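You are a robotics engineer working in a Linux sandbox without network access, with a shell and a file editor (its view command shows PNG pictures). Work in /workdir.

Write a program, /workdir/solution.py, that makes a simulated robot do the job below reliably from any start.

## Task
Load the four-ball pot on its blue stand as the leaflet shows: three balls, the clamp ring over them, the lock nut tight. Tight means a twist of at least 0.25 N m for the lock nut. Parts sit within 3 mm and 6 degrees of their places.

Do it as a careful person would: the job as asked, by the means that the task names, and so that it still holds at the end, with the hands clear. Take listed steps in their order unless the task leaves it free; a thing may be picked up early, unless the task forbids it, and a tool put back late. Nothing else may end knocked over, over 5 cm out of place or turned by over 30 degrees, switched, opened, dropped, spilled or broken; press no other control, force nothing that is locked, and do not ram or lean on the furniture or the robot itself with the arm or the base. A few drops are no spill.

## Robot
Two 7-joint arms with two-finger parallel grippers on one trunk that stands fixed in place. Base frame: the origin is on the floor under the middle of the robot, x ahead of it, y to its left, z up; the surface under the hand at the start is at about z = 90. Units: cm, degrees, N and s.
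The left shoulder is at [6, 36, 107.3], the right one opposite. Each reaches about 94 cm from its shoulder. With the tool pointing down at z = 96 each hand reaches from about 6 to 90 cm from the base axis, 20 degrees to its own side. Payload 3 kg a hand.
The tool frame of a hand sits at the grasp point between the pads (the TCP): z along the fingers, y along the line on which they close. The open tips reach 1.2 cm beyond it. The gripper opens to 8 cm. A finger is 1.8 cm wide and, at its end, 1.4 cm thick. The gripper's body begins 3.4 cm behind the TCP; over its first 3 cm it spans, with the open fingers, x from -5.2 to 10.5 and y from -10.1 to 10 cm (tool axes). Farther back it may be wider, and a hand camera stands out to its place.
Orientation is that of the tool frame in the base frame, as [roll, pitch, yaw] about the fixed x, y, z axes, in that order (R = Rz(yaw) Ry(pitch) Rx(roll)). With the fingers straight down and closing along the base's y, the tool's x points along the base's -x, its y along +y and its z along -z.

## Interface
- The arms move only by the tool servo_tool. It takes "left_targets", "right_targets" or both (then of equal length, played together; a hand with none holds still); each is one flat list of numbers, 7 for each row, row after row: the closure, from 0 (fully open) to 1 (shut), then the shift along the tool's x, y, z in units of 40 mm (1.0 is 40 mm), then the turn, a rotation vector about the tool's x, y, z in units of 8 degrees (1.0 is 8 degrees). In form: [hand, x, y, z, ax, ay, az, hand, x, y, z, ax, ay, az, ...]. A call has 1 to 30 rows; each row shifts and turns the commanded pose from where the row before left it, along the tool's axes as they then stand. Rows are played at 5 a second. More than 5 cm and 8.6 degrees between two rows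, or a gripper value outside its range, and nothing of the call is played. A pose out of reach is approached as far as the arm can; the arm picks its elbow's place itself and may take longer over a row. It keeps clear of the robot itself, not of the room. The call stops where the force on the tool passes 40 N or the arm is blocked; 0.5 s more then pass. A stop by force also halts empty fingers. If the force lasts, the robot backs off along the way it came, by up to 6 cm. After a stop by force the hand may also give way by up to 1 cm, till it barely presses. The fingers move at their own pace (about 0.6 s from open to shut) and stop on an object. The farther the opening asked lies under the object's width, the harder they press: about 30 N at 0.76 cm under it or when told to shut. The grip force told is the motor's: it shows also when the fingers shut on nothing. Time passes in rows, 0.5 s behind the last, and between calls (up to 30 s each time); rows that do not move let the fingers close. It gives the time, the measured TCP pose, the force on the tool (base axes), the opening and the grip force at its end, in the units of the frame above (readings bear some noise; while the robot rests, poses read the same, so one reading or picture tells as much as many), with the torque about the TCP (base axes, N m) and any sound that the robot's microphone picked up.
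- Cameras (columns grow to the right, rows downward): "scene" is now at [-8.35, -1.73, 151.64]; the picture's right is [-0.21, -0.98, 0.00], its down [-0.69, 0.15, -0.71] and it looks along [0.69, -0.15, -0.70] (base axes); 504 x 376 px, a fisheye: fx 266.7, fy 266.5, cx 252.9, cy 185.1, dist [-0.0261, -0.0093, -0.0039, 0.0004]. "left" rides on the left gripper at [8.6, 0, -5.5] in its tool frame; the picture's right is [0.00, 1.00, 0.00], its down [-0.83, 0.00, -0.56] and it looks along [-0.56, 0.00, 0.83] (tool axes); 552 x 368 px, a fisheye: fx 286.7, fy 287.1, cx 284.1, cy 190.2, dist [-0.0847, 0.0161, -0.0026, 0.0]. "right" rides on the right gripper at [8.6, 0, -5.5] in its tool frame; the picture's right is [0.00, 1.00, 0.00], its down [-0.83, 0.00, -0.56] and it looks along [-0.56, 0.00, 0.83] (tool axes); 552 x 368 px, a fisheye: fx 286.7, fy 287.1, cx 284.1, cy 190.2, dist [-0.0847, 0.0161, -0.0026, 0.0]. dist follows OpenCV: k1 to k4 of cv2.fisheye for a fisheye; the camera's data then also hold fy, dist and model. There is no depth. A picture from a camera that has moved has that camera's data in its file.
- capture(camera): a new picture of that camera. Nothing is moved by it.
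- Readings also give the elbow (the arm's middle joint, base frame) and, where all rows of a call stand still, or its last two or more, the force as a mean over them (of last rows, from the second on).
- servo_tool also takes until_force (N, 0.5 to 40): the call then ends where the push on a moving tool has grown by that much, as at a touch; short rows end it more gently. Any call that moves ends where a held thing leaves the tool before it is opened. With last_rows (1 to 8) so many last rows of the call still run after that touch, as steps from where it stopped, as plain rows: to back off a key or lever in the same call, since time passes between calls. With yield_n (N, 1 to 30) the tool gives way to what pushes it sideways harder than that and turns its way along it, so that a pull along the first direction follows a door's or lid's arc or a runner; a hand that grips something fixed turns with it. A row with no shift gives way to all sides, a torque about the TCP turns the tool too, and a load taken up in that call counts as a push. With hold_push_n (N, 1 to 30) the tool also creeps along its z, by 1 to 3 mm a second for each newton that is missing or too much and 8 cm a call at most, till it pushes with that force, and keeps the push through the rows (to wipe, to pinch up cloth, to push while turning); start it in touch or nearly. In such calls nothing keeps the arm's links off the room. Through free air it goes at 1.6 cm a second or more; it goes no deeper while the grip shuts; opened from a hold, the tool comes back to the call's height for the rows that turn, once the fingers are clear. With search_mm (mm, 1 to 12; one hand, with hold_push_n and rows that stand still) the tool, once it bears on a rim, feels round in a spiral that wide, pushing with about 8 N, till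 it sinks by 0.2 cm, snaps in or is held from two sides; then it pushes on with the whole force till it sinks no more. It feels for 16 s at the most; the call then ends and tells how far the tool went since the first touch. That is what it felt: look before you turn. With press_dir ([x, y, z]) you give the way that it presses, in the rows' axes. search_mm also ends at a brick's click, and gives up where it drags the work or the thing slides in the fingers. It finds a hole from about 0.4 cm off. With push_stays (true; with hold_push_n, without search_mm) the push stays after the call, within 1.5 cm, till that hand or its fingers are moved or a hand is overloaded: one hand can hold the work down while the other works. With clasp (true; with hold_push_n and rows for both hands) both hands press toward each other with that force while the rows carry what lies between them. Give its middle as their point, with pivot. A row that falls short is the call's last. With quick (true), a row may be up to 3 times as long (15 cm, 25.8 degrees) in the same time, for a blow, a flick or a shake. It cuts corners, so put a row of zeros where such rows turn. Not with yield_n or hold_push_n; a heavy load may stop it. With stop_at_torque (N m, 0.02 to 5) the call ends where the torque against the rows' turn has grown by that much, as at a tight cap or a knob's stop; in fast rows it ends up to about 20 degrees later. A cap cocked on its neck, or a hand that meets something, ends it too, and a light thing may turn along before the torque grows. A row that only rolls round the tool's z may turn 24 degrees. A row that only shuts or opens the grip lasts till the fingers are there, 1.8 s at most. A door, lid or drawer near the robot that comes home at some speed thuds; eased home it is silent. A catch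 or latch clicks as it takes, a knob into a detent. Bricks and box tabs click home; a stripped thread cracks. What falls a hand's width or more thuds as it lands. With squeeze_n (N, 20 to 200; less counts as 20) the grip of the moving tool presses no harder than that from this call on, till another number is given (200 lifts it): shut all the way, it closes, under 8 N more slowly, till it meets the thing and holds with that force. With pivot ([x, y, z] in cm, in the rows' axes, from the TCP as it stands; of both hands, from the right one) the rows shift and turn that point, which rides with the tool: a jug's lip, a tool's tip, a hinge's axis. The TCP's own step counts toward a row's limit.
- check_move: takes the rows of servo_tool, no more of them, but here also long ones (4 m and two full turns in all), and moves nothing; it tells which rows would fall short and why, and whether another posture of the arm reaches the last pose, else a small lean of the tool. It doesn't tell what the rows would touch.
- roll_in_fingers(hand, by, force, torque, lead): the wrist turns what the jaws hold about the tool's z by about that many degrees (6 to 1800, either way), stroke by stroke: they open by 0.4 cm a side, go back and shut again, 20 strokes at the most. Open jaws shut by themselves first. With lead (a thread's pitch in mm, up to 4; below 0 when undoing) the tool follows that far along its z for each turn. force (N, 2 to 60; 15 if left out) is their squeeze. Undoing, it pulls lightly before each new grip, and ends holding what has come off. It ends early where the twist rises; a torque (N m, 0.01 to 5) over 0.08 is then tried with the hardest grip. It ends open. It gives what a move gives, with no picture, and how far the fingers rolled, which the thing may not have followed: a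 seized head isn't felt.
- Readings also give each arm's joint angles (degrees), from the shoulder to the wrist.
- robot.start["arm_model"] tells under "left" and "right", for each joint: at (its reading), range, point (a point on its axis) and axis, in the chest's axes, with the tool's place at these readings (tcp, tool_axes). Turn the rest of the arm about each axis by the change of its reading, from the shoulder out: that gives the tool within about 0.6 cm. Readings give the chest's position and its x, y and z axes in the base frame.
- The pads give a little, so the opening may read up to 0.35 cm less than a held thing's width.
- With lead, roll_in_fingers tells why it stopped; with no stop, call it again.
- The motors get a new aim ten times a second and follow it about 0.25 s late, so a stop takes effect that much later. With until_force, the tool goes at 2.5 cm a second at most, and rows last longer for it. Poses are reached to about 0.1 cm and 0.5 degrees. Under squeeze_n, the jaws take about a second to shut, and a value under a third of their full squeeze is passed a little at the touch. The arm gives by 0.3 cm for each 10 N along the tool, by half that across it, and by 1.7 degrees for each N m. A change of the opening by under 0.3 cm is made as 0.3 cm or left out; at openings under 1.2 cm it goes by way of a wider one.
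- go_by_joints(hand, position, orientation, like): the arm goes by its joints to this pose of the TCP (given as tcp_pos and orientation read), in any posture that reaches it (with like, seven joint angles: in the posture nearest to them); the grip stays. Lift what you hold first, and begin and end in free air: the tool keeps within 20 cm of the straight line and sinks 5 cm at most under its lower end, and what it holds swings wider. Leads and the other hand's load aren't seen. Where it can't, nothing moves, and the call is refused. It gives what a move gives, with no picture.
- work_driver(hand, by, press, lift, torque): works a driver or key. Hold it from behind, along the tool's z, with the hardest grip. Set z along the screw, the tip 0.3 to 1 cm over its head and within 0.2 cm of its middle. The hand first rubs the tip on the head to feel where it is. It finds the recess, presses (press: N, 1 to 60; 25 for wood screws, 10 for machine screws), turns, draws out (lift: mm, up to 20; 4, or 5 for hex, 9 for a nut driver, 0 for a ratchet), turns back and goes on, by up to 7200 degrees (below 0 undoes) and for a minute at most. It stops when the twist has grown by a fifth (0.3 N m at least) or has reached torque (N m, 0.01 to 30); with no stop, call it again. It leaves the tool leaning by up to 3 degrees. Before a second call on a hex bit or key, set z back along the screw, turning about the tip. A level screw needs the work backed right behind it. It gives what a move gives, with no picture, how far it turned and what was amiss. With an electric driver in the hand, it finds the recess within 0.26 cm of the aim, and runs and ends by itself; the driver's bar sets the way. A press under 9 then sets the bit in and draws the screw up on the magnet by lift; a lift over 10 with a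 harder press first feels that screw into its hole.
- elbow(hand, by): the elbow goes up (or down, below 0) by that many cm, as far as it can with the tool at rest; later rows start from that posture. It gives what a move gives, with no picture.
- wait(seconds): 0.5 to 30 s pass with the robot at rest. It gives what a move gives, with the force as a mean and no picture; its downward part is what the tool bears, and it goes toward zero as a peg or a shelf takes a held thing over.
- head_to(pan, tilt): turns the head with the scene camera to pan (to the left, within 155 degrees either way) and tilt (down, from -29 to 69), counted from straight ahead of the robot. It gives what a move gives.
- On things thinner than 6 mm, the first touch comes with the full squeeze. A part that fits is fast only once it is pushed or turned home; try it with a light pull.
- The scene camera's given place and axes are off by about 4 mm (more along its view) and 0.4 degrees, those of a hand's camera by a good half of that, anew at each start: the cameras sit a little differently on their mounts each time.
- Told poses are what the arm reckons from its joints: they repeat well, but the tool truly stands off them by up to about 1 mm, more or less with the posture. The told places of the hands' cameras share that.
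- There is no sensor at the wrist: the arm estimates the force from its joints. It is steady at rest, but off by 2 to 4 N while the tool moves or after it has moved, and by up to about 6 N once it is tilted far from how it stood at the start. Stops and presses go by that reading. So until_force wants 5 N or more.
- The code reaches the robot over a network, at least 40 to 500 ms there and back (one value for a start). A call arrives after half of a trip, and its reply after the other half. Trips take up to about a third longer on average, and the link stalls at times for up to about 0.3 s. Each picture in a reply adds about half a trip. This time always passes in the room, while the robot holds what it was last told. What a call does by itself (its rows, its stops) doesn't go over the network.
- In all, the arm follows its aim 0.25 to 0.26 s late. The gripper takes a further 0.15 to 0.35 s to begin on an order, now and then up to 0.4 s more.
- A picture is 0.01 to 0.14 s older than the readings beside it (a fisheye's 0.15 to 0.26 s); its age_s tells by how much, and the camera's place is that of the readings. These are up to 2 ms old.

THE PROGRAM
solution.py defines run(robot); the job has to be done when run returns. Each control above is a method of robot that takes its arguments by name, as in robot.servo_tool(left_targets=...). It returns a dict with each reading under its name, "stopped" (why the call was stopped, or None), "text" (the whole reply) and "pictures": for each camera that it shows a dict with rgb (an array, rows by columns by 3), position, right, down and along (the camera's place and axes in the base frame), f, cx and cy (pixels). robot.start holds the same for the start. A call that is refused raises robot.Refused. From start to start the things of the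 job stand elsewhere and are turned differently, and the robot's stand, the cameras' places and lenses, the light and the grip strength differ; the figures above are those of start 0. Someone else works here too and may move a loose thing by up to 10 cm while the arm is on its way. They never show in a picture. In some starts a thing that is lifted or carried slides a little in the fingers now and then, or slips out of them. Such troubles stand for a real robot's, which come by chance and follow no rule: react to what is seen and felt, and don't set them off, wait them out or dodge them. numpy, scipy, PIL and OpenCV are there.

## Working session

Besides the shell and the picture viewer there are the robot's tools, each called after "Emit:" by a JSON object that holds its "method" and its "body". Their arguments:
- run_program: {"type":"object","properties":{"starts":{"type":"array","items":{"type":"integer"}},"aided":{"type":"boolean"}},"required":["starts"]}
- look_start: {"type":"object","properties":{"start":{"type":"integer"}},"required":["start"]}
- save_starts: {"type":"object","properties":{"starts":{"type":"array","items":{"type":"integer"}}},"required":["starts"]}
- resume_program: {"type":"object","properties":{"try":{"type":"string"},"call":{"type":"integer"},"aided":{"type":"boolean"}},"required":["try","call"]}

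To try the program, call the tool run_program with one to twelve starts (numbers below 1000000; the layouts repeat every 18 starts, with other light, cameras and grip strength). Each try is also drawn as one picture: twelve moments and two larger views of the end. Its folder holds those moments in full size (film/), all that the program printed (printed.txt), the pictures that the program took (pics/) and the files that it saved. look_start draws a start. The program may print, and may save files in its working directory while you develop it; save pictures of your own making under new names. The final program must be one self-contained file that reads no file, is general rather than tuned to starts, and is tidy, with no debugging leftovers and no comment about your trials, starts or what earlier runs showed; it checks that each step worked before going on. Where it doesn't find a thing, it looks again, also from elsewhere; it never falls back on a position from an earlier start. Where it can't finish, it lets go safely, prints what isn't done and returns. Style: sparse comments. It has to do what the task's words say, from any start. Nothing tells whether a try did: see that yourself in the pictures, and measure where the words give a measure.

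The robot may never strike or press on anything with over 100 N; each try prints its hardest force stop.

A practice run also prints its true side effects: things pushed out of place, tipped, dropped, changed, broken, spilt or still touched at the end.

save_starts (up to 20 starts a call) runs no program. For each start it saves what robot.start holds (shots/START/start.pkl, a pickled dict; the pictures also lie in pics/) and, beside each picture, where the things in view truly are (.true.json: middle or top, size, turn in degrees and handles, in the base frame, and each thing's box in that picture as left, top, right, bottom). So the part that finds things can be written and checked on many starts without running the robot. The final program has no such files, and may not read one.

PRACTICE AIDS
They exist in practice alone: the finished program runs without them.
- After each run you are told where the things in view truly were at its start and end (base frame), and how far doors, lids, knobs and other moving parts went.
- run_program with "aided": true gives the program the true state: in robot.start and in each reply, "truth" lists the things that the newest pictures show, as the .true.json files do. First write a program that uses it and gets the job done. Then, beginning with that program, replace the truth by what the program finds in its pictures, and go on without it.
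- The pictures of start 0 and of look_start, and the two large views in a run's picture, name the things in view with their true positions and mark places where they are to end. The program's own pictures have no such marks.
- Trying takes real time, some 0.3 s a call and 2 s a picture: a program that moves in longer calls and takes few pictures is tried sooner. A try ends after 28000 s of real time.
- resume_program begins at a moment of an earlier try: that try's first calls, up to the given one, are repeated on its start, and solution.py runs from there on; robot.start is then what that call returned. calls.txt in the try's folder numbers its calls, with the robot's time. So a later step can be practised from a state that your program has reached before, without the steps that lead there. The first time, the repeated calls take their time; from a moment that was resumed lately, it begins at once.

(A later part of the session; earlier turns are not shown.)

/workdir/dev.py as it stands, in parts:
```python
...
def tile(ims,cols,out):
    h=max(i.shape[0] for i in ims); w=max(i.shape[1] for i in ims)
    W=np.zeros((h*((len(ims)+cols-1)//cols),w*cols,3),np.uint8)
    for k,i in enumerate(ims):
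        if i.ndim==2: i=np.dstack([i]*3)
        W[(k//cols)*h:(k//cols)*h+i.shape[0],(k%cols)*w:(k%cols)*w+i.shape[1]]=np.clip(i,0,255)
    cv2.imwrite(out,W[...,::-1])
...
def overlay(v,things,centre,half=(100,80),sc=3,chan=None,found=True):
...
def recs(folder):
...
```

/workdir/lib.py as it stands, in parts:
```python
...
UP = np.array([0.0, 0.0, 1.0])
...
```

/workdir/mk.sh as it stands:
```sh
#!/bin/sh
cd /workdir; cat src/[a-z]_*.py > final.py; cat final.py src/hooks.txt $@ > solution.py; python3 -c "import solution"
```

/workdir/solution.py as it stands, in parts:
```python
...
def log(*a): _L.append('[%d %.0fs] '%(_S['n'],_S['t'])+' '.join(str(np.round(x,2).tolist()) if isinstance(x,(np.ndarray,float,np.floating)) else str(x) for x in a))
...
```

```bash
cd /workdir && cat src/d_arm.py src/e_plan.py
```

```text
# ---------------------------------------------------------------- arms

class Pose:
    """A tool pose. At yaw 0 the camera is on the robot's side; `lean` tips the tool about level axes."""

    def __init__(self, p, yaw, lean=(0.0, 0.0)):
        self.p, self.yaw, self.lean = np.array(p, float), float(yaw), np.array(lean, float)
        self.R = rot([*self.lean, 0.0]) @ spin(self.yaw) @ FLIP

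    def moved(self, shift):
        return Pose(self.p + shift, self.yaw, self.lean)

    def at_height(self, z):
        return Pose(at(self.p, z), self.yaw, self.lean)

    def toward(self, other, part):
        return Pose(self.p + (other.p - self.p) * part, self.yaw + (other.yaw - self.yaw) * part,
                    self.lean + (other.lean - self.lean) * part)


def lean_toward(direction, angle):
    """The lean that points the fingers `angle` degrees toward a level direction."""
    return heading(direction - 90.0) * angle


def pose_of(p, R, near_yaw):
    axis = np.cross(-UP, R[:, 2])
    lean = unit(axis) * np.degrees(np.arctan2(np.linalg.norm(axis), -R[2, 2]))
    yaw = bearing(-(rot(-lean) @ R)[:, 0])
    return Pose(p, near_yaw + wrap(yaw - near_yaw), lean[:2])


def angle_between(a, b):
    return abs(a.yaw - b.yaw) + np.linalg.norm(a.lean - b.lean)


def between(start, goal, step, turn=7.0):
    count = int(np.ceil(max(np.linalg.norm(goal.p - start.p) / step, angle_between(start, goal) / turn, 1)))
    return [start.toward(goal, i / count) for i in range(1, count + 1)]


def tip_points(opening):
    pad = box((-0.9, 0.0, TIP), (0.9, 1.4, TIP), (5, 5, 1)) + [0.0, opening / 2, 0.0]
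    pad = np.concatenate([pad, pad[::2] - [0.0, 0.0, 0.9]])
    return np.concatenate([pad, pad * [1, -1, 1]])


def body_points(opening):
    """The outline of the hand behind its pads: fingers, palm, the box on its back, camera and wrist."""
    fingers = np.concatenate([box((-1.1, 0.3, -0.6), (1.1, 1.6, -0.6), (3, 3, 1)),
                              box((-1.1, 1.2, -2.0), (1.1, 2.7, -2.0), (3, 3, 1))]) + [0.0, opening / 2, 0.0]
    camera = [box((x, -2.2, z), (x, 2.2, z), (1, 4, 1)) for x, z in ((7.4, -6.3), (8.6, -5.5), (9.8, -4.8), (11.3, -7.0))]
    return np.concatenate([fingers, fingers * [1, -1, 1], *camera,
                           box((-2.3, -10.2, -3.4), (2.3, 10.2, -3.4), (4, 15, 1)),
                           box((-5.4, -2.0, -4.5), (-3.4, 2.0, -4.5), (2, 4, 1)),
                           box((-3.4, -10.6, -9.0), (3.4, 10.6, -9.0), (2, 7, 1)),
                           box((-5.0, -9.5, -13.0), (5.0, 9.5, -21.0), (2, 3, 2))])


class Grip:
    """How a thing lies in the hand. A ball has no tilt that matters."""

    def __init__(self, thing, pose):
        self.thing = thing
        self.lift = BALL * UP * isinstance(thing, Ball)
        self.offset = (thing.p + self.lift - pose.p) @ pose.R
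        self.turn = pose.R.T @ thing.R

    def follow(self, pose):
        """Puts the thing where it is while the tool has this pose."""
        self.thing.state[:3] = pose.p + pose.R @ self.offset - self.lift
        if not self.lift.any():
            held = pose_of(pose.p, pose.R @ self.turn @ FLIP, self.thing.yaw)
            self.thing.state[3:] = held.yaw, *held.lean
        return self.thing

    def pose_for(self, foot, yaw):
        """The tool's pose at this yaw that stands the thing upright on a spot."""
        upright = pose_of(foot, self.turn.T, 0.0)
        lean = (0.0, 0.0) if self.lift.any() else (spin(yaw - upright.yaw) @ at(upright.lean, 0.0))[:2]
        pose = Pose(foot + self.lift, yaw, lean)
        return pose.moved(-pose.R @ self.offset)

    def yaws_for(self, thing_yaw):
        return wrap(pose_of((0, 0, 0), self.turn.T, 0.0).yaw + thing_yaw) + np.array([-360.0, 0.0, 360.0])

    def slides(self, pose):
        """How the thing may slide between the pads: across them, along them, by a swing and by a spin."""
        x, y, z = pose.R.T
        swing = np.radians(np.cross(y, self.thing.p - pose.p))
        return np.array([[*x, 0, 0, 0], [*z, 0, 0, 0], [*swing, 0, *y[:2]], np.eye(6)[3]])

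    def points(self):
        if self.lift.any():
            return self.offset + [[0.0, 0.0, BALL]]
        return self.offset + self.thing.underside() @ self.turn.T


class Arm:
    def __init__(self, robot, name):
        self.robot, self.name = robot, name
        self.side = 1 if name == 'left' else -1
        self.shoulder = np.array(robot.start['chest position']) + robot.start['arm_model'][name]['point'][0]
        self.home = Pose([38.0, 44.0 * self.side, 118.0], 0.0)
        self.mount = np.zeros(6)
        self.pose = Pose([0, 0, 0], 0.0)
        self.closure, self.grip = 0.0, None
        self.read(robot.start)

    def read(self, reply, near_yaw=None):
        R = Rotation.from_euler('xyz', reply[self.name + '_orientation'], degrees=True).as_matrix()
        self.pose = pose_of(reply[self.name + '_tcp_pos'], R, self.pose.yaw if near_yaw is None else near_yaw)
        self.opening = reply[self.name + '_opening']
        if self.grip:
            self.grip.follow(self.pose)
        return reply

    def capture(self):
        picture = self.robot.capture(camera=self.name)['pictures'][self.name]
        return View(picture, self.mount, (self.pose.p, self.pose.R), self.opening)

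    def strain(self, pose):
        """How near a pose lies to the limits of the arm's reach and wrist; over 1 is beyond them."""
        flange = pose.p - 21.0 * pose.R[:, 2] - self.shoulder
        outward = unit(flange - pose.R[:, 2] * (flange @ pose.R[:, 2]))
        length = np.linalg.norm(flange - 8.8 * outward)
        twist = self.side * (pose.yaw - bearing(flange))
        return max((length - 62.0) / 8.3, (38.0 - length) / 8.0, (abs(twist + 42.0) - 90.0) / 57.0)

    def play(self, rows, **options):
        flat = [float(v) for row in rows for v in row]
        return self.robot.servo_tool(**{self.name + '_targets': flat}, **options)

    def follow(self, path, **options):
        """Passes through poses, one a row; returns why the robot stopped short, if it did."""
        for first in range(0, len(path), 30):
            part = [self.pose] + path[first:first + 30]
            if np.linalg.norm(part[1].p - part[0].p) > 4.9 or angle_between(*part[:2]) > 8.5:
                return 'the arm fell short'
            rows = [[self.closure, *(a.R.T @ (b.p - a.p) / 4.0),
                     *(Rotation.from_matrix(a.R.T @ b.R).as_rotvec(degrees=True) / 8.0)] for a, b in zip(part, part[1:])]
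            stopped = self.read(self.play(rows, **options), (part[0].yaw + part[-1].yaw) / 2)['stopped']
            if stopped:
                return stopped
        return None

    def move(self, goal, step=3.0, **options):
        return self.follow(between(self.pose, goal, step), **options)

    def open_to(self, width, **options):
        self.closure = float(np.clip(1 - width / 8.0, 0, 1))
        self.read(self.play([[self.closure, 0, 0, 0, 0, 0, 0]] * 2, **options))
# ---------------------------------------------------------------- planning

def clearance(points, obstacles, floor=0.0):
    """The least gap of each group of points (last axis but one) from the obstacles."""
    gaps = [np.full(points.shape[:-2], 9.0)] + [thing.gap(points, floor).min(-1) for thing in obstacles]
    return np.min(gaps, 0)


def spread(poses, points):
    return np.array([pose.p + points @ pose.R.T for pose in poses])


def strain_cost(arm, pose):
    strain = max(arm.strain(pose), arm.strain(pose.moved(HOVER * UP)))
    return np.inf if strain > 0.95 else 6.0 * max(strain - 0.3, 0.0) ** 2


def room_cost(poses, openings, obstacles, floor):
    """What it costs that the hand has little room at each pose; infinite where it has none."""
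    tips = clearance(spread(poses, np.concatenate([tip_points(w) for w in openings])), obstacles, floor)
    body = spread(poses, body_points(max(openings)))
    body = np.minimum(clearance(body, obstacles), body[..., 2].min(1) - TABLE)
    cost = 14.0 * np.maximum(0.55 - tips, 0) ** 1.5 + 2.0 * np.maximum(1.3 - body, 0) ** 2
    return np.where((tips < 0.02) | (body < 0.4), np.inf, cost)


def grasp_styles(thing):
    """(cost, opening, the thing's offset across the pads, the TCP's reach past the point to be held)."""
    if isinstance(thing, Ball):
        return [(a + b + c, opening, offset, depth - TIP) for (opening, a), (offset, b), (depth, c) in product(
            ((3.0, 0.0), (2.3, 0.7), (1.9, 1.6)), ((0.0, 0.0), (-0.4, 1.0), (0.4, 1.0)),
            ((0.5, 0.0), (0.35, 0.8), (0.2, 2.0), (0.0, 4.0)))]
    return [(a + b, thing.width + spare, 0.0, -up) for (spare, a), (up, b) in product(
        ((2.2, 0.0), (1.4, 0.5), (0.8, 1.5)), ((0.0, 0.0), (0.35, 0.8), (0.8, 3.0)))]


def grasps(arm, thing, obstacles, liked_yaw=None):
    """Yields (cost, pose, opening) for the ways in which an arm can take a thing, the best first."""
    ball = isinstance(thing, Ball)
    point = thing.p + UP * (BALL if ball else thing.hold)
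    outward = bearing(thing.p - arm.shoulder)
    start = thing.yaw if isinstance(thing, Pot) else 0.0 if liked_yaw is None else liked_yaw
    obstacles = [o for o in obstacles if not isinstance(o, Thing) or o.beside(thing.p) < 18]
    options = []
    for yaw, pitch in product(wrap(start) + np.arange(-420, 421, 15 if ball else 7.5), (0, 8, -8, 16, -16, 24, -24, 32)):
        pose = Pose(point, yaw, lean_toward(yaw, pitch))
        cost = strain_cost(arm, pose.moved(0.5 * UP)) + abs(pitch) * (0.08 if ball else 0.4)
        cost += abs(yaw - outward) / 200 if liked_yaw is None else min(abs(yaw - liked_yaw) / 30, 1.0)
        if isinstance(thing, Pot):
            askew = abs(abs(wrap(thing.yaw - yaw)) - 90)
            cost += np.inf if askew > 23 else askew / 15
        if np.isfinite(cost):
            eye = pose.p + pose.R @ CAMERA + HOVER * UP
            cost += 3.0 * (clearance(np.linspace(point, eye, 40)[1:20], obstacles) < 0.15)
            options += [(cost + extra, pose, *style) for extra, *style in grasp_styles(thing)]
    options.sort(key=lambda option: option[0])
    ready = []
    for first in range(0, len(options), 200):
        batch = options[first:first + 200]
        while ready and ready[0][0] <= batch[0][0]:
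            yield ready.pop(0)
        for opening in {option[2] for option in batch}:
            costs, poses = zip(*((cost, pose.moved(pose.R @ [-offset, 0.0, reach]))
                                 for cost, pose, width, offset, reach in batch if width == opening))
            costs = costs + room_cost(poses, (opening, thing.width), obstacles, thing.p[2])
            tips = spread(poses, tip_points(opening))
            free = (tips[..., 2].min(1) > thing.p[2] + 0.1) & (thing.gap(tips).min(1) > 0.2) & np.isfinite(costs)
            ready += [(costs[i], poses[i], opening) for i in np.flatnonzero(free)]
        ready.sort(key=lambda option: option[0])
    yield from ready


def placing(arm, grip, foot, thing_yaw, obstacles, liked_yaw):
    """(cost, pose) of the best way to stand a held thing on a spot and let go of it."""
    yaws = liked_yaw + np.arange(-240, 241, 15) if thing_yaw is None else grip.yaws_for(thing_yaw)
    poses = [grip.pose_for(foot, yaw) for yaw in yaws]
    outward = bearing(foot - arm.shoulder)
    costs = np.array([strain_cost(arm, pose) + abs(pose.yaw - liked_yaw) / 200 + abs(pose.yaw - outward) / 300
                      for pose in poses])
    costs += room_cost(poses, (grip.thing.width + RELEASE,), obstacles, poses[0].p[2] - TIP - 0.2)
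    return costs.min(), poses[np.argmin(costs)]


def route(start, goal, points, obstacles, floor, margin, step):
    """Poses from start to goal that keep the points clear of everything, and no higher than needed."""
    way = [start] + between(start, goal.at_height(start.p[2]), step)
    cloud = spread([pose.at_height(0.0) for pose in way], points)
    heights = np.maximum(floor - cloud[..., 2].min(1), min(start.p[2], goal.p[2]))
    for _ in range(100):
        low = clearance(cloud + heights[:, None, None] * UP, obstacles) < margin
        if not low.any():
            break
        heights[low] += 0.3
    heights = ndimage.maximum_filter1d(heights, 3)
    heights[[0, -1]] = np.maximum(heights[[0, -1]], (start.p[2], goal.p[2]))
    index = np.arange(len(way))
    heights = np.max(heights[:, None] - 0.6 * step * abs(index[:, None] - index), 0)
    way = [pose.at_height(z) for pose, z in zip(way, heights)]
    path = between(start, way[0], step) + way[1:] + between(way[-1], goal, step)
    return [b for a, b in zip([start] + path, path) if np.linalg.norm(a.p - b.p) + angle_between(a, b) > 1e-6] or [goal]
```

```bash
cd /workdir && cat src/f_job.py src/hooks.txt; cat dev.py lg.sh
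```

```text
# ---------------------------------------------------------------- the job

class Job:
    def __init__(self, robot):
        self.robot = robot
        self.arms = [Arm(robot, 'left'), Arm(robot, 'right')]
        self.things, self.fitted = {}, set()
        self.balls, self.not_balls, self.loaded = [], [], []
        self.clutter = None

    def obstacles(self, but=None):
        return [o for o in (*self.things.values(), *self.balls, self.clutter) if o is not None and o is not but]

    # -- moving

    def travel(self, arm, goal):
        for other in self.arms:
            if other is not arm and apart(other.pose.p, other.home.p) > 1:
                self.go(other, other.home)
        self.go(arm, goal)

    def go(self, arm, goal):
        """Moves above the height of all loose parts, since they may have been shifted."""
        points = np.concatenate([tip_points(arm.opening), body_points(arm.opening)])
        if arm.grip:
            load = arm.grip.thing
            floor = TABLE + (2.8 if isinstance(load, Pot) or Pot in self.fitted else 4.3)
            path = route(arm.pose, goal, np.concatenate([points, arm.grip.points()]), self.obstacles(load), floor, 0.6, 1.2)
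        else:
            path = route(arm.pose, goal, points, self.obstacles(), TABLE + 4.3, 1.0, 3.0)
        self.check(arm, arm.follow(path))
        if np.linalg.norm(arm.pose.p - goal.p) > 0.6:
            raise Mishap(f'the {arm.name} hand fell short of its goal')

    def check(self, arm, stopped=None):
        if arm.grip and abs(arm.opening - arm.grip.thing.width + 0.1) > 0.35:
            thing, arm.grip = arm.grip.thing, None
            raise Mishap(f'the {thing.name} is not in the hand')
        if stopped:
            raise Mishap(f'the {arm.name} arm stopped: {stopped}')

    def descend(self, arm, pose, force=6.0):
        """Lowers the hand to a pose or till it touches; returns the height that is left."""
        arm.move(pose, 0.3, until_force=force)
        self.check(arm)
        return arm.pose.p[2] - pose.p[2]

    def within_reach(self, arm, pose):
        back = -at(unit((pose.p - arm.shoulder)[:2]), 0.0)
        for _ in range(30):
            if arm.strain(pose) < 0.9 and clearance(spread([pose], body_points(8.0)), self.obstacles())[0] > 1.5:
                break
            pose = pose.moved(0.5 * back)
        return pose

    # -- looking

    def look_from(self, arm, pose):
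        self.travel(arm, pose)
        return arm.capture()

    def look_over(self, arm, point):
        """Three pictures between which only the wrist rolls."""
        arm.open_to(8.0)
        outward = bearing(point - arm.shoulder) - 20 * arm.side
        poses = [Pose(point, outward + turn * arm.side) for turn in (65, 0, -65)]
        place = max((self.within_reach(arm, pose).p for pose in poses), key=lambda p: apart(p, point))
        return [self.look_from(arm, Pose(place, pose.yaw)) for pose in poses]

    def survey(self, thorough=False):
        stops = [(42, 28, 110, 0), (62, 28, 110, 0), (62, 6, 110, 0), (42, 6, 110, 0)]
        if thorough:
            stops += [(48, 12, 103, -80), (66, 12, 103, -80), (72, 20, 103, 0), (66, 42, 105, 40), (44, 44, 105, 40)]
        views = []
        for arm in self.arms:
            arm.open_to(8.0)
            views += [self.look_from(arm, self.within_reach(arm, Pose((x, y * arm.side, z), yaw * arm.side)))
                      for x, y, z, yaw in stops]
        if Stand not in self.things:
            views += self.calibrate(views)
        for kind in (Nut, Rest, Ring, Pot):
            if kind not in self.fitted:
                self.things.pop(kind, None)
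        for kind in (Nut, Rest, Ring, Pot):
            if kind not in self.fitted:
                self.find(kind, views)
        things = list(self.things.values())
        balls = [ball for ball in find_balls(views, BENCH, things, 12)
                 if min(apart(ball.p, arm.shoulder) for arm in self.arms) < 90
                 and all(apart(ball.p, p) > 1.0 for p in self.not_balls)]
        self.balls = balls[:3 - len(self.loaded)]
        self.clutter = Clutter(views, BENCH, things + self.balls)

    def find(self, kind, views, patch=BENCH):
        found = candidates(kind, views, patch, list(self.things.values()))
        if found and found[0].support > 0.33:
            self.things[kind] = found[0]

    def calibrate(self, views):
        """Finds the stand and the leaflet, and calibrates both hand cameras on the stand."""
        mounts = [arm.mount for arm in self.arms]
        found = candidates(Stand, views, BENCH)
        for stand in found:
            fit(stand, closest(views, stand.p, 6), (8, 4, 3, 2), mounts=mounts)
            if stand.support > 0.45:
                break
            for mount in mounts:
                mount[:] = 0.0
        else:
            raise Mishap("the stand isn't found")
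        self.find(Leaflet, views, Patch((stand.p[0] - 5, -60), (110, 60), 0.25))
        close = [view for arm in self.arms[::-1] for view in self.look_over(arm, at(stand.p, TABLE + 10.5))]
        self.things[Stand] = fit(stand, close + closest(views, stand.p, 6), (10, 6, 3, 2, 2), mounts=mounts)
        return close

    def confirm(self, thing, views):
        """Measures a loose thing from close by."""
        if isinstance(thing, Ball):
            near = find_balls(views, Patch(thing.p - 3.5, thing.p + 3.5, 0.08), list(self.things.values()), 3)
            near = [ball for ball in near if ball.likeness > 0.5 and apart(ball.p, thing.p) < 1.5]
            if not near:
                self.not_balls.append(thing.p.copy())
                raise Mishap('no ball lies where one was seen')
            thing.state[:] = min(near, key=lambda ball: apart(ball.p, thing.p)).state
        elif measure(thing, views).support < 0.36:
            raise Mishap(f'the {thing.name} is no longer where it was seen')

    def measure_grip(self, arm):
        """Sees how the held part lies in the hand."""
        thing = arm.grip.thing
        before = thing.state.copy()
        view = arm.capture()
        fit(thing, [view], (8, 4, 2, 2), np.vstack([arm.grip.slides(arm.pose) * [[0.3], [0.3], [4], [4]], [*0.1 * arm.pose.R[:, 1], 0, 0, 0]]))
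        self.grip_note(arm, before, view)
        thing.state[:] = before

    def grip_note(self, arm, before, view):
        pass

    def inspect(self, arm):
        """Looks at the pot on the stand and measures where it is for this arm."""
        views = self.look_over(arm, at(self.things[Stand].p, TABLE + 12.0))
        return views

    # -- handling

    def plan(self, thing, arms, foot=None, yaw=None, liked_yaw=None, extra=()):
        """(cost, arm, pose, opening) of the best grasp, with which the thing can also be put on `foot`."""
        obstacles, plans = self.obstacles(thing) + list(extra), [(np.inf, None, None, None)]
        for arm in arms:
            best = np.inf
            for cost, pose, opening in islice(grasps(arm, thing, obstacles, liked_yaw), 150):
                if cost > best - 0.5:
                    break
                if foot is not None:
                    cost += placing(arm, Grip(thing, pose), foot, yaw, obstacles, pose.yaw)[0]
                best = min(best, cost)
                plans.append((cost, arm, pose, opening))
        return min(plans, key=lambda plan: plan[0])

    def arm_for(self, thing, foot, yaw=None):
        """The arm that is to take a thing to its place. If neither can well do it, the thing is moved first."""
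        cost, arm, _, _ = self.plan(thing, self.arms, foot, yaw)
        if cost > 4.0 and cost > self.plan(thing, self.arms)[0] + 3.5:
            self.set_aside(thing)
            cost, arm, _, _ = self.plan(thing, self.arms, foot, yaw)
        if arm is None:
            raise Mishap(f"the {thing.name} can't be taken where it lies")
        return arm

    def take(self, thing, arms, foot=None, yaw=None):
        _, arm, pose, opening = self.plan(thing, arms, foot, yaw)
        for _ in range(4):
            if arm is None:
                raise Mishap(f"the {thing.name} can't be taken where it lies")
            arm.open_to(8.0)
            views = [self.look_from(arm, self.within_reach(arm, pose.moved(2 * HOVER * UP))),
                     self.look_from(arm, pose.moved(HOVER * UP))]
            self.confirm(thing, views)
            _, arm, pose, opening = self.plan(thing, [arm], foot, yaw, pose.yaw)
            if arm and angle_between(pose, arm.pose) < 35 and apart(pose.p, arm.pose.p) < 1.5:
                break
        else:
            raise Mishap(f'no grasp for the {thing.name} holds good')
        arm.open_to(opening)
        self.check(arm, arm.move(pose.moved(HOVER * UP)) or arm.move(pose.moved(2.4 * UP), 1.0))
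        if self.descend(arm, pose) > (0.45 if isinstance(thing, Ball) else 0.3):
            raise Mishap(f'a finger met something on the way to the {thing.name}')
        arm.open_to(0.0, squeeze_n=20 if isinstance(thing, Ball) else 200)
        jaws = arm.pose.R[:, 1]
        if not isinstance(thing, Ball):
            thing.state[:3] -= jaws * ((thing.p - arm.pose.p) @ jaws)
            measure(thing, [arm.capture()], 0.3)
        thing.state[:3] -= jaws * ((thing.p - arm.pose.p) @ jaws)
        arm.grip = Grip(thing, arm.pose)
        self.check(arm)
        if not isinstance(thing, Ball):
            self.measure_grip(arm)
        return arm

    def let_go(self, arm):
        arm.grip = None
        arm.open_to(arm.opening + RELEASE)
        self.check(arm, arm.move(arm.pose.moved(4.0 * UP), 1.0))

    def carry(self, arm, foot, yaw, above):
        """Brings the held thing over a spot; returns the pose that stands it there."""
        thing = arm.grip.thing
        cost, pose = placing(arm, arm.grip, foot, yaw, self.obstacles(thing), arm.pose.yaw)
        if not np.isfinite(cost):
            raise Mishap(f"the {thing.name} can't be put down as it is held")
        self.travel(arm, pose.moved(above * UP))
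        if not isinstance(thing, Ball):
            self.measure_grip(arm)
        return pose

    def set_aside(self, thing):
        self.put_down(self.take(thing, self.arms))

    def put_down(self, arm):
        """Stands the held thing on a free spot that both arms reach."""
        thing, stand = arm.grip.thing, self.things[Stand]
        obstacles = self.obstacles(thing)
        spots = box((max(stand.p[0] - 22, 44), -24, TABLE), (66, 24, TABLE), (10, 25, 1))
        room = clearance(spots[:, None], obstacles)
        costs = [0.04 * apart(spot, thing.p) + 0.7 * max(8.0 - free, 0.0) +
                 sum(min(strain_cost(a, Pose(spot + 2 * UP, 0.0)), 9.0) for a in self.arms) for spot, free in zip(spots, room)]
        for spot in spots[np.argsort(costs)]:
            cost, pose = placing(arm, arm.grip, spot, None, obstacles, arm.pose.yaw)
            if cost < 3.0 and clearance(spread([pose], arm.grip.points()), obstacles)[0] > 2.0:
                break
        else:
            raise Mishap(f'there is no free spot for the {thing.name}')
        pose = self.carry(arm, spot, None, 3.0)
        if self.descend(arm, pose.moved(-0.6 * UP), 5.0) > 1.0:
            raise Mishap(f'the {thing.name} met something as it was put down')
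        self.let_go(arm)
        thing.state[[2, 4, 5]] = TABLE, 0.0, 0.0

    def insert(self, arm, foot, yaw, above):
        """Lowers the held part into its place and lets go of it."""
        thing = arm.grip.thing
        for _ in range(3):
            pose = self.carry(arm, foot, yaw, above)
            self.check(arm, arm.move(pose.moved(above * UP)))
            left = self.descend(arm, pose.moved(-0.3 * UP)) - 0.3
            if left > 0.2:
                left = self.descend(arm, pose.moved(-0.3 * UP), 9.0) - 0.3
            if left > 0.2:
                arm.read(arm.play([[arm.closure, 0, 0, 0, 0, 0, 0]] * 3, hold_push_n=10, search_mm=4))
                self.check(arm)
                left = arm.pose.p[2] - pose.p[2]
            if left <= 0.2:
                self.let_go(arm)
                thing.state[:] = *foot, thing.yaw, 0.0, 0.0
                self.fitted.add(type(thing))
                return
            self.check(arm, arm.move(arm.pose.at_height(pose.p[2] + above), 1.0))
        raise Mishap(f"the {thing.name} doesn't go into its place")

    def part(self, kind):
        if kind not in self.things:
            raise Mishap(f"the {kind.name} isn't found")
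        return self.things[kind]

    # -- the steps

    def clear_stand(self):
        """Moves those balls that the pot would cover or shut in."""
        stand = self.things[Stand]
        seated = Pot(stand.p + PLATE * UP, stand.yaw)
        for ball in sorted(self.balls, key=lambda ball: self.plan(ball, self.arms)[0]):
            later = np.inf if seated.beside(ball.p) < 1.2 else self.plan(ball, self.arms, extra=[seated])[0]
            if later > 4.0 and later > self.plan(ball, self.arms)[0] + 1.5:
                self.set_aside(ball)

    def seat_pot(self):
        self.clear_stand()
        pot, stand = self.part(Pot), self.things[Stand]
        arm = self.arm_for(pot, stand.p + PLATE * UP, stand.yaw)
        seat = fit(Stand(stand.p, stand.yaw), self.inspect(arm))
        foot = seat.p + PLATE * UP
        self.insert(self.take(pot, [arm], foot, seat.yaw), foot, seat.yaw, 2.7)
        views = self.inspect(arm)
        measure(pot, views, 0.5, MOVES[:4])
        self.pot_note(pot, views)
        pot.state[2] = foot[2]

    def pot_note(self, pot, views):
        pass

    def load_balls(self):
        pot = self.things[Pot]
        while len(self.loaded) < 3:
            if not self.balls:
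                raise Mishap("a ball isn't found")
            ball = min(self.balls, key=lambda ball: self.plan(ball, self.arms)[0])
            gap = -np.sum([p - pot.p[:2] for p in self.loaded] or [[1.0, 0.0]], 0)
            foot = at(pot.p[:2] + 0.6 * unit(gap), pot.p[2] + RIM + 0.1)
            arm = self.take(ball, [self.arm_for(ball, foot)], foot)
            pose = self.carry(arm, foot, None, 1.2)
            self.descend(arm, pose.at_height(pot.p[2] + RIM + TIP + 0.2))
            self.let_go(arm)
            self.balls.remove(ball)
            views = self.inspect(arm)
            self.loaded = [p for p, _ in balls_in(pot, views)[:len(self.loaded) + 1]]

    def fit_ring(self):
        ring, pot = self.part(Ring), self.things[Pot]
        arm = self.arm_for(ring, pot.p + RING_HOME * UP)
        views = self.inspect(arm)
        foot = measure(pot, views, 0.4).p + RING_HOME * UP
        self.pot_note(pot, views)
        self.insert(self.take(ring, [arm], foot), foot, None, 1.9)

    def set_nut(self):
        nut, pot = self.part(Nut), self.things[Pot]
        arm = self.arm_for(nut, pot.p + RIM * UP)
        views = self.inspect(arm)
        foot = measure(pot, views, 0.4).p + RIM * UP
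        self.pot_note(pot, views)
        self.insert(self.take(nut, [arm], foot), foot, None, 1.8)

    def tighten(self):
        nut, pot = self.things[Nut], self.things[Pot]
        arm = min(self.arms, key=lambda arm: arm.strain(Pose(nut.p, bearing(nut.p - arm.shoulder))))
        views = self.inspect(arm)
        measure(nut, views, 0.5, MOVES[:3])
        self.pot_note(nut, views)
        pose = Pose(at(nut.p, pot.p[2] + RIM + 1.7), bearing(nut.p - arm.shoulder) - 42 * arm.side)
        self.travel(arm, pose.moved(3.0 * UP))
        self.descend(arm, pose)
        for _ in range(3):
            reply = arm.read(self.robot.roll_in_fingers(hand=arm.name, by=720, force=15, torque=TWIST, lead=2.0))
            if reply['stopped']:
                break
        arm.open_to(8.0)
        arm.move(arm.pose.moved(4.0 * UP), 1.0)
        views = self.inspect(arm)
        measure(nut, views, 0.5, MOVES[:3])
        self.pot_note(nut, views)

    def recover(self):
        for arm in self.arms:
            if arm.grip:
                self.put_down(arm)
            elif arm.pose.p[2] < TABLE + 8:
                arm.move(arm.pose.moved(4.0 * UP), 1.0)

    def work(self):
        fresh = False
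        for step in (self.seat_pot, self.load_balls, self.fit_ring, self.set_nut, self.tighten):
            for attempt in range(5):
                try:
                    if not fresh:
                        self.recover()
                        self.survey(thorough=attempt > 1)
                        fresh = True
                    step()
                    break
                except Mishap as mishap:
                    print(f'{step.__name__}: {mishap}')
                    fresh = False
            else:
                print('Not done:', step.__name__)
                break
        self.recover()
        self.travel(self.arms[0], self.arms[0].home)


def run(robot):
    Job(robot).work()


# ======== dev hooks
import pickle, time, traceback
_Q=[]; _L=[]; _D=[]; _T={}; _S={'t':0,'n':0}
def log(*a): _L.append('[%d %.0fs] '%(_S['n'],_S['t'])+' '.join(str(np.round(x,2).tolist()) if isinstance(x,(np.ndarray,float,np.floating)) else str(x) for x in a))
_print=print
def print(*a): log('PRINT',*a); _print(*a)
class _R:
    def __init__(s,r): s.r=r; s.start=r.start
    def __getattr__(s,n):
        f=getattr(s.r,n)
        def g(**k):
            o=f(**k); _S['n']+=1; _S['t']=o.get('time_s',_S['t'])
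            if n=='capture': _S['pic']=o['pictures'][k['camera']]; _S['truth']=o.get('truth')
            kk={a:b for a,b in k.items() if 'targets' not in a}
            if o.get('stopped') or n not in('servo_tool','capture') or 'search_mm' in k:
                h='left' if 'left_targets' in k or k.get('hand')=='left' else 'right'
                log('  call',n,kk,'stopped:',(o.get('stopped') or '')[:90],np.array(o[h+'_tcp_pos']),'F',o[h+'_wrist_force'],'M',o[h+'_moment'],'op',o[h+'_opening'],{a:b for a,b in o.items() if not a.startswith(('left','right','chest','head')) and a not in('text','pictures','truth','stopped','time_s') and not a.startswith('stopped')})
            if n=='servo_tool':
                h='left' if 'left_targets' in k else 'right'; q=np.array(o[h+'_joint angles']); m=s.start['arm_model'][h]['range']; m=np.array(m); near=np.minimum(q-m[:,0],m[:,1]-q)
                _Q.append((_S['n'],h,q,o[h+'_elbow'],o[h+'_tcp_pos']))
                if near.min()<4: log('  near limit',h,q,o[h+'_elbow'])
            if o.get('sound') or 'sound' in o.get('text',''): log('  sound',[l for l in o['text'].split('\n') if 'sound' in l])
            return o
        return g
_cap=Arm.capture
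def _capture(a):
    v=_cap(a); v.rec=dict(n=_S['n'],arm=a.name,pic=_S['pic'],tool=(a.pose.p,a.pose.R),opening=a.opening,truth=_S['truth'],mount=a.mount); return v
Arm.capture=_capture
def keep(tag,views,**k): _D.append(dict(tag=tag,views=[v.rec for v in views],**k))
def tr(views,name,p):
    N={'pot':'ball pot','ball':'test ball'}.get(name,name); ts=[t for v in views[-1:] for t in (v.rec['truth'] or []) if t['name']==N]
    if not ts: return ''
    def c(t): return np.array(t['centre'])-(at(4.85*heading(t['yaw']),0) if name=='pot' else 0)
    t=min(ts,key=lambda t:apart(c(t),p)); return 'TRUE %s yaw %s tilt %s z %s'%(c(t).round(2).tolist(),t['yaw'],t['tilt'],t['foot_top_z'])
def hook(cls,name,after=None,before=None):
    f=getattr(cls,name)
    def g(s,*a,**k):
        if before: before(s,*a,**k)
        o=f(s,*a,**k)
        if after: after(s,o,*a,**k)
        return o
    setattr(cls,name,g)
def _state(j): return [(t.name,t.state[:4].round(1).tolist(),round(t.support,2),round(getattr(t,'likeness',0),2)) for t in [*j.things.values(),*j.balls]]
hook(Job,'survey',lambda j,o,**k:log('survey',k,_state(j),[a.mount.round(2).tolist() for a in j.arms]))
_conf=Job.confirm
def _confirm(j,t,views):
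    b=t.state.copy()
    try: _conf(j,t,views)
    finally: log('confirm',t.name,b[:4],'->',t.state[:4],'sup',float(t.support),tr(views,t.name,t.p)); keep('confirm',views,kind=type(t).__name__,state=t.state.copy(),things=[(type(x).__name__,x.state.copy()) for x in j.things.values()])
Job.confirm=_confirm
hook(Job,'take',lambda j,a,t,*x:log('took',t.name,a.name,a.pose.p,'yaw',a.pose.yaw,'lean',a.pose.lean,'op',a.opening,'offset',a.grip.offset))
hook(Job,'descend',lambda j,o,a,p,*x:log('descend',p.p,'left',float(o),'xy err',(a.pose.p-p.p)[:2]))
hook(Job,'let_go',before=lambda j,a:log('let go',a.grip.thing.name,a.grip.thing.state,'yaw',a.pose.yaw))
def _gn(j,a,before,v):
    t=a.grip.thing; log('grip',t.name,'pred',before,'d(tool)',(t.p-before[:3])@a.pose.R,'dang',(t.state-before)[3:],'sup',t.support,tr([v],t.name,t.p)); keep('grip',[v],kind=type(t).__name__,state=before.copy())
Job.grip_note=_gn
def _pn(j,t,views): log('seen',t.name,t.state,'sup',t.support,tr(views,t.name,t.p)); keep('inspect',views,kind=type(t).__name__,state=t.state.copy())
Job.pot_note=_pn
_bi=balls_in
def balls_in(pot,views):
    o=_bi(pot,views); log('balls in',[(np.round(p-pot.p[:2],2).tolist(),round(float(v),2)) for p,v in o]); keep('balls',views,state=pot.state.copy()); return o
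_run=run
def run(robot):
    t0=time.process_time()
    try: _run(_R(robot))
    except Exception: log(traceback.format_exc()); _print(traceback.format_exc()[-600:])
    log('end cpu',time.process_time()-t0)
    open('log.txt','w').write('\n'.join(_L)+'\n'); pickle.dump(_D,open('rec.pkl','wb')); pickle.dump(_Q,open('joints.pkl','wb'))
import pickle, glob, os, sys, time
_src=''.join(open(f).read() for f in sorted(glob.glob('/workdir/src/[a-z]_*.py')))
open('/workdir/lib.py','w').write(_src)
sys.path.insert(0,'/workdir')
from lib import *
def load(i):
    d=pickle.load(open(f'/workdir/data/{i}.pkl','rb'))
    mounts={'left':np.zeros(6),'right':np.zeros(6)}
    views=[]
    for s in d['shots']:
        v=View(s['pic'],mounts[s['arm']],s['tool'],s['opening']); v.tag=s['tag']; v.arm=s['arm']; v.truth=s['truth']; v.tool=s['tool']; views.append(v)
    return d,mounts,views
def truth(views,name):
    out=[]
    for v in views:
        for t in v.truth:
            if t['name']==name and not any(apart(t['centre'],o['centre'])<.3 for o in out): out.append(t)
    return out
def tile(ims,cols,out):
    h=max(i.shape[0] for i in ims); w=max(i.shape[1] for i in ims)
    W=np.zeros((h*((len(ims)+cols-1)//cols),w*cols,3),np.uint8)
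    for k,i in enumerate(ims):
        if i.ndim==2: i=np.dstack([i]*3)
        W[(k//cols)*h:(k//cols)*h+i.shape[0],(k%cols)*w:(k%cols)*w+i.shape[1]]=np.clip(i,0,255)
    cv2.imwrite(out,W[...,::-1])
def loadcal(i):
    d,m,V=load(i); st,mm=pickle.load(open(f'/workdir/data/cal{i}.pkl','rb'))
    for k in m: m[k][:]=mm[k]
    return d,m,V,Stand(st[:3],st[3])
def overlay(v,things,centre,half=(100,80),sc=3,chan=None,found=True):
    c=v.project(np.array(centre,float)).round().astype(int); c=np.clip(c,-150,700)
    src=v.rgb if chan is None else np.dstack([np.clip(chan(v),0,255)]*3).astype(np.uint8)
    im=cv2.copyMakeBorder(src,600,600,600,600,0)[c[1]+600-half[1]:c[1]+600+half[1],c[0]+600-half[0]:c[0]+600+half[0]]
    im=cv2.resize(im,None,fx=sc,fy=sc,interpolation=cv2.INTER_CUBIC)
    def px(u): return tuple(int(a) for a in np.round((u-c+half+.5)*sc-.5))
    for t in things:
        m=edge_marks(t,v,2)
        for r in m:
            cv2.circle(im,px(v.project(t.to_base(r[:3]))),1,(255,0,0),-1)
            if found and r[7]>.5: im[np.clip(px(r[5:7])[1],0,im.shape[0]-1),np.clip(px(r[5:7])[0],0,im.shape[1]-1)]=(0,255,0)
    return im
CLS={'ball pot':'Pot','clamp ring':'Ring','lock nut':'Nut','test ball':'Ball'}
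def thing_of(t):
    c=np.array(t['centre'],float); c[2]=t['foot_top_z'][0]
    if t['name']=='test ball': c[2]=round((t['centre'][2]-.6)*5)/5
    if t['name']=='ball pot': c[:2]-=4.85*heading(t['yaw'])
    return globals()[CLS[t['name']]](c,t['yaw'] if t['name']=='ball pot' else 0)
def closeups(V,name):
    out=[]
    for v in V:
        if v.tag.endswith(name):
            ts=[t for t in v.truth if t['name']==name]
            if ts: out.append((v,thing_of(min(ts,key=lambda t:np.linalg.norm(v.project(thing_of(t).p)-v.centre)))))
    return out
def known_of(i): return [globals()[n](s[:3],s[3]) for n,s in pickle.load(open(f'/workdir/data/known{i}.pkl','rb'))]
def recs(folder):
    R=pickle.load(open(f'/workdir/runs/{folder}/rec.pkl','rb'))
    for r in R:
        vs=[]
        for s in r['views']:
            v=View(s['pic'],s['mount'],s['tool'],s['opening']); v.truth=s['truth']; v.arm=s['arm']; v.n=s['n']; v.tool=s['tool']; v.opening=s['opening']; vs.append(v)
        r['V']=vs
        if 'state' in r: r['thing']=globals()[r.get('kind','Pot')](r['state'][:3],r['state'][3],r['state'][4:])
    return R
#!/bin/sh
sed -e 's/stopped in row \([0-9]*\) ([a-z]* hand): /r\1 /' -e 's/the force on the tool changed by as much as was asked; the c\?/touch/' -e "s/call servo_tool //" -e 's/ {}$//' -e 's/, /,/g' runs/$1/log.txt | cut -c1-${2:-210}
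```

```bash
cd /workdir && ./mk.sh && ls runs && ls start0/pics && cat src/x_exp2.txt && cat t23.py
```

```text
002_start7
003_start0
004_start0
005_start0
006_start0
007_start0
008_start4
008_start6
009_start4
009_start6
010_start0
010_start1
010_start2
010_start3
010_start5
010_start7
010_start8
010_start9
011_start10
011_start11
011_start12
011_start13
011_start14
011_start15
011_start16
011_start17
012_start0
013_start0
014_start1
014_start2
014_start3
014_start4
014_start5
014_start6
015_start1
016_start12
016_start13
016_start2
016_start3
016_start4
016_start5
016_start6
016_start9
017_start5
018_start3
000_left.json
000_left.png
000_right.json
000_right.png
000_scene.json
000_scene.png

def TT(arm,name):
    v=arm.capture(); ts=[t for t in v.rec['truth'] if t['name']==name]; keep('exp',[v],kind='Pot',state=np.zeros(6))
    if not ts: return 'unseen'
    t=ts[0]; c=np.array(t['centre'])-(at(4.85*heading(t['yaw']),0) if name=='ball pot' else 0)
    return '%s y%s t%s'%(c.round(2).tolist(),t['yaw'],t['tilt'])
def trials(j,arm,thing,name,foot,yaw,above,offs,regrip_z=0):
    for o in offs:
        pose=j.carry(arm,foot,yaw,above)
        a=TT(arm,name)
        d=arm.pose.R@[o[0],o[1],0]; d[2]=0
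        pose=Pose(pose.p+d,pose.yaw+(o[2] if len(o)>2 else 0),pose.lean)
        arm.move(pose.moved(above*UP))
        left=j.descend(arm,pose.moved(-0.3*UP))-0.3
        b=TT(arm,name)
        j.let_go(arm); arm.open_to(8.0)
        c=TT(arm,name)
        log('TRIAL',thing.name,o,'left %.2f'%left,'hover',a,'stall',b,'after',c)
        v=arm.capture(); t=[t for t in v.rec['truth'] if t['name']==name][0]
        p=np.array(t['centre'])-(at(4.85*heading(t['yaw']),0) if name=='ball pot' else 0); p[2]=foot[2] if t['tilt']==0 and t['foot_top_z'][0]<foot[2]+.2 else max(t['foot_top_z'][0],foot[2])+.1
        thing.state[:]=*p,(t['yaw'] if yaw is not None else 0),0,0
        g=Pose(p+UP*(thing.hold+regrip_z),pose.yaw)
        arm.open_to(thing.width+1.5); arm.move(g.moved(2*UP)); j.descend(arm,g); arm.open_to(0.0,squeeze_n=200)
        jaws=arm.pose.R[:,1]
        measure(thing,[arm.capture()],0.3); thing.state[:3]-=jaws*((thing.p-arm.pose.p)@jaws); arm.grip=Grip(thing,arm.pose)
        arm.move(arm.pose.moved(2*UP),0.5)
def _run(robot):
    j=Job(robot); j.survey()
    pot,stand=j.things[Pot],j.things[Stand]
    arm=j.arm_for(pot,stand.p+PLATE*UP,stand.yaw)
    seat=fit(Stand(stand.p,stand.yaw),j.inspect(arm)); foot=seat.p+PLATE*UP
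    j.take(pot,[arm],foot,seat.yaw)

    j.insert(arm,foot,seat.yaw,2.7)
    j.load_balls()
    ring=j.things[Ring]; arm=j.arm_for(ring,pot.p+RING_HOME*UP)
    foot=measure(pot,j.inspect(arm),0.4).p+RING_HOME*UP
    j.take(ring,[arm],foot)
    trials(j,arm,ring,'clamp ring',foot,None,1.9,[(0,0),(.15,0),(-.15,0),(0,.15),(0,-.15),(.25,0),(-.25,0),(0,.25),(0,-.25),(.35,0),(0,.35)])
    j.insert(arm,foot,None,1.9)
    nut=j.things[Nut]; arm=j.arm_for(nut,pot.p+RIM*UP)
    foot=measure(pot,j.inspect(arm),0.4).p+RIM*UP
    j.take(nut,[arm],foot)
    trials(j,arm,nut,'lock nut',foot,None,1.8,[(0,0),(.15,0),(-.15,0),(0,.15),(0,-.15),(.3,0),(-.3,0),(0,.3),(0,-.3),(.45,0),(0,.45)])
from dev import *
D=pickle.load(open('data/halos.pkl','rb'))
radii=np.arange(0.06,0.8,0.06)
def peaks(xy,s):
    s=s.copy(); o=[]
    for _ in range(3):
        c=np.unravel_index(np.argmax(s),s.shape); o.append((c,s[c])); s[np.linalg.norm(xy-xy[c],axis=-1)<1.1]=-9
    return o
def ev(name,fn,show=False):
    T=[];F=[];prof=[]
    for f,k,xy,r,H in D:
        H=H.astype(np.float32); o=peaks(xy,fn(H)*(r<1.05))
        T+=[(round(float(v),2),f,k) for _,v in o[:k]]; F+=[(round(float(v),2),f,k) for _,v in o[k:]]
        prof+=[H[:,:,c[0],c[1]].mean((0,2))-H[:,:5,c[0],c[1]].mean() for c,_ in o[:k]]
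    T.sort(); F.sort(reverse=True)
    print(name,'T',[t[0] for t in T[:5]],T[len(T)//2][0],'F',[t[0] for t in F[:5]],T[0][1:],F[0][1:],'ratio %.2f'%(T[0][0]/F[0][0]))
    if show: print(np.mean(prof,0).round(2))
core=lambda H:H[:,1:6].mean((1,4)); std=lambda H:H[:,1:6].std((1,4)); rim=lambda H:H[:,7:10].min(1)
ev('a',lambda H:(core(H)-rim(H).mean(-1)).mean(0),True)
ev('prod',lambda H:(np.maximum(core(H)-rim(H).mean(-1),0)*std(H)).mean(0))
ev('prodmed',lambda H:(np.maximum(core(H)-np.median(rim(H),-1),0)*std(H)).mean(0))
ev('prod70',lambda H:(np.maximum(core(H)-np.percentile(rim(H),70,axis=-1),0)*std(H)).mean(0))
ev('min70',lambda H:(core(H)-np.percentile(rim(H),70,axis=-1)).min(0))
# each ray: brightest inside minus darkest at the rim
ray=lambda H:H[:,2:7].max(1)-rim(H)
for q in (10,25,50):
    ev('ray%d'%q,lambda H:np.percentile(ray(H),q,axis=-1).mean(0))
    ev('rayall%d'%q,lambda H:np.percentile(np.moveaxis(ray(H),0,-1).reshape(*H.shape[2:4],-1),q,axis=-1))
ray2=lambda H:H[:,2:7].mean(1)-rim(H)
for q in (10,25,50): ev('raym%d'%q,lambda H:np.percentile(ray2(H),q,axis=-1).mean(0))
```

View /workdir/start0/pics/000_scene.png

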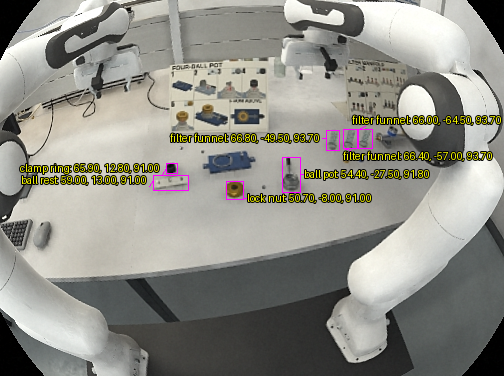

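```bash
cd /workdir && cat > t24.py <<'E'
from dev import *
ims=[]
for f in ['016_start2','016_start3','016_start9','017_start5','016_start4']:
    R=recs(f); n=0
    for r in R:
        if r.get('kind')=='Ring' or (r['tag']=='inspect' and r.get('kind')=='Pot' and r is [x for x in R if x['tag']=='inspect' and x['kind']=='Pot'][-1]):
            v=r['V'][-1]; t=r['thing']
            c=t.p+UP*(1 if r['kind']=='Ring' else 3.5)
            im=overlay(v,[],c,(62,62),2,chan=lambda v:60*np.log(v.grey+.05)+200)
            cv2.putText(im,f[-7:]+' '+r['tag'],(3,12),0,.45,(255,255,0)); ims.append(im); n+=1
            if n==4: break
    ims+= [np.zeros((10,10,3))]*(4-n)
tile(ims,4,'v/a.png')
E
python3 t24.py; ls runs/017_start5 runs/017_start5/pics | head -30; ./lg.sh 017_start5 160 | tail -22
```

```text
runs/017_start5:
calls.txt
film
film.png
joints.pkl
log.txt
pics
printed.txt
rec.pkl
solution.py

runs/017_start5/pics:
000_left.json
000_left.png
000_right.json
000_right.png
000_scene.json
000_scene.png
005_left.json
005_left.png
007_left.json
007_left.png
009_left.json
009_left.png
012_left.json
012_left.png
017_right.json
017_right.png
019_right.json
019_right.png
  File "solution.py",line 1300,in run
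    try: _run(_R(robot))
         ~~~~^^^^^^^^^^^
  File "solution.py",line 1342,in _run
    trials(j,arm,ring,'clamp ring',foot,None,1.9,[(0,0),(.15,0),(-.15,0),(0,.15),(0,-.15),(.25,0),(-.25,0),(0,.25),(0,-.25),(.35,0),(0,.35)])
    ~~~~~~^^^^^^^^^^^^^^^^^^^^^^^^^^^^^^^^^^^^^^^^^^^^^^^^^^^^^^^^^^^^^^^^^^^^^^^^^^^^^^^^^^^^^^^^^^^^^^^^^^^^^^^^^^^^^^^^^^^^^^^^^^^^^^^^^^^
  File "solution.py",line 1312,in trials
    pose=j.carry(arm,foot,yaw,above)
  File "solution.py",line 1073,in carry
    self.travel(arm,pose.moved(above * UP))
    ~~~~~~~~~~~^^^^^^^^^^^^^^^^^^^^^^^^^^^^^
  File "solution.py",line 881,in travel
    self.go(arm,goal)
    ~~~~~~~^^^^^^^^^^^
  File "solution.py",line 892,in go
    self.check(arm,arm.follow(path))
    ~~~~~~~~~~^^^^^^^^^^^^^^^^^^^^^^^
  File "solution.py",line 899,in check
    raise Mishap(f'the {thing.name} is not in the hand')
<run_path>.Mishap: the clamp ring is not in the hand

[349 423s] end cpu 21.82
```

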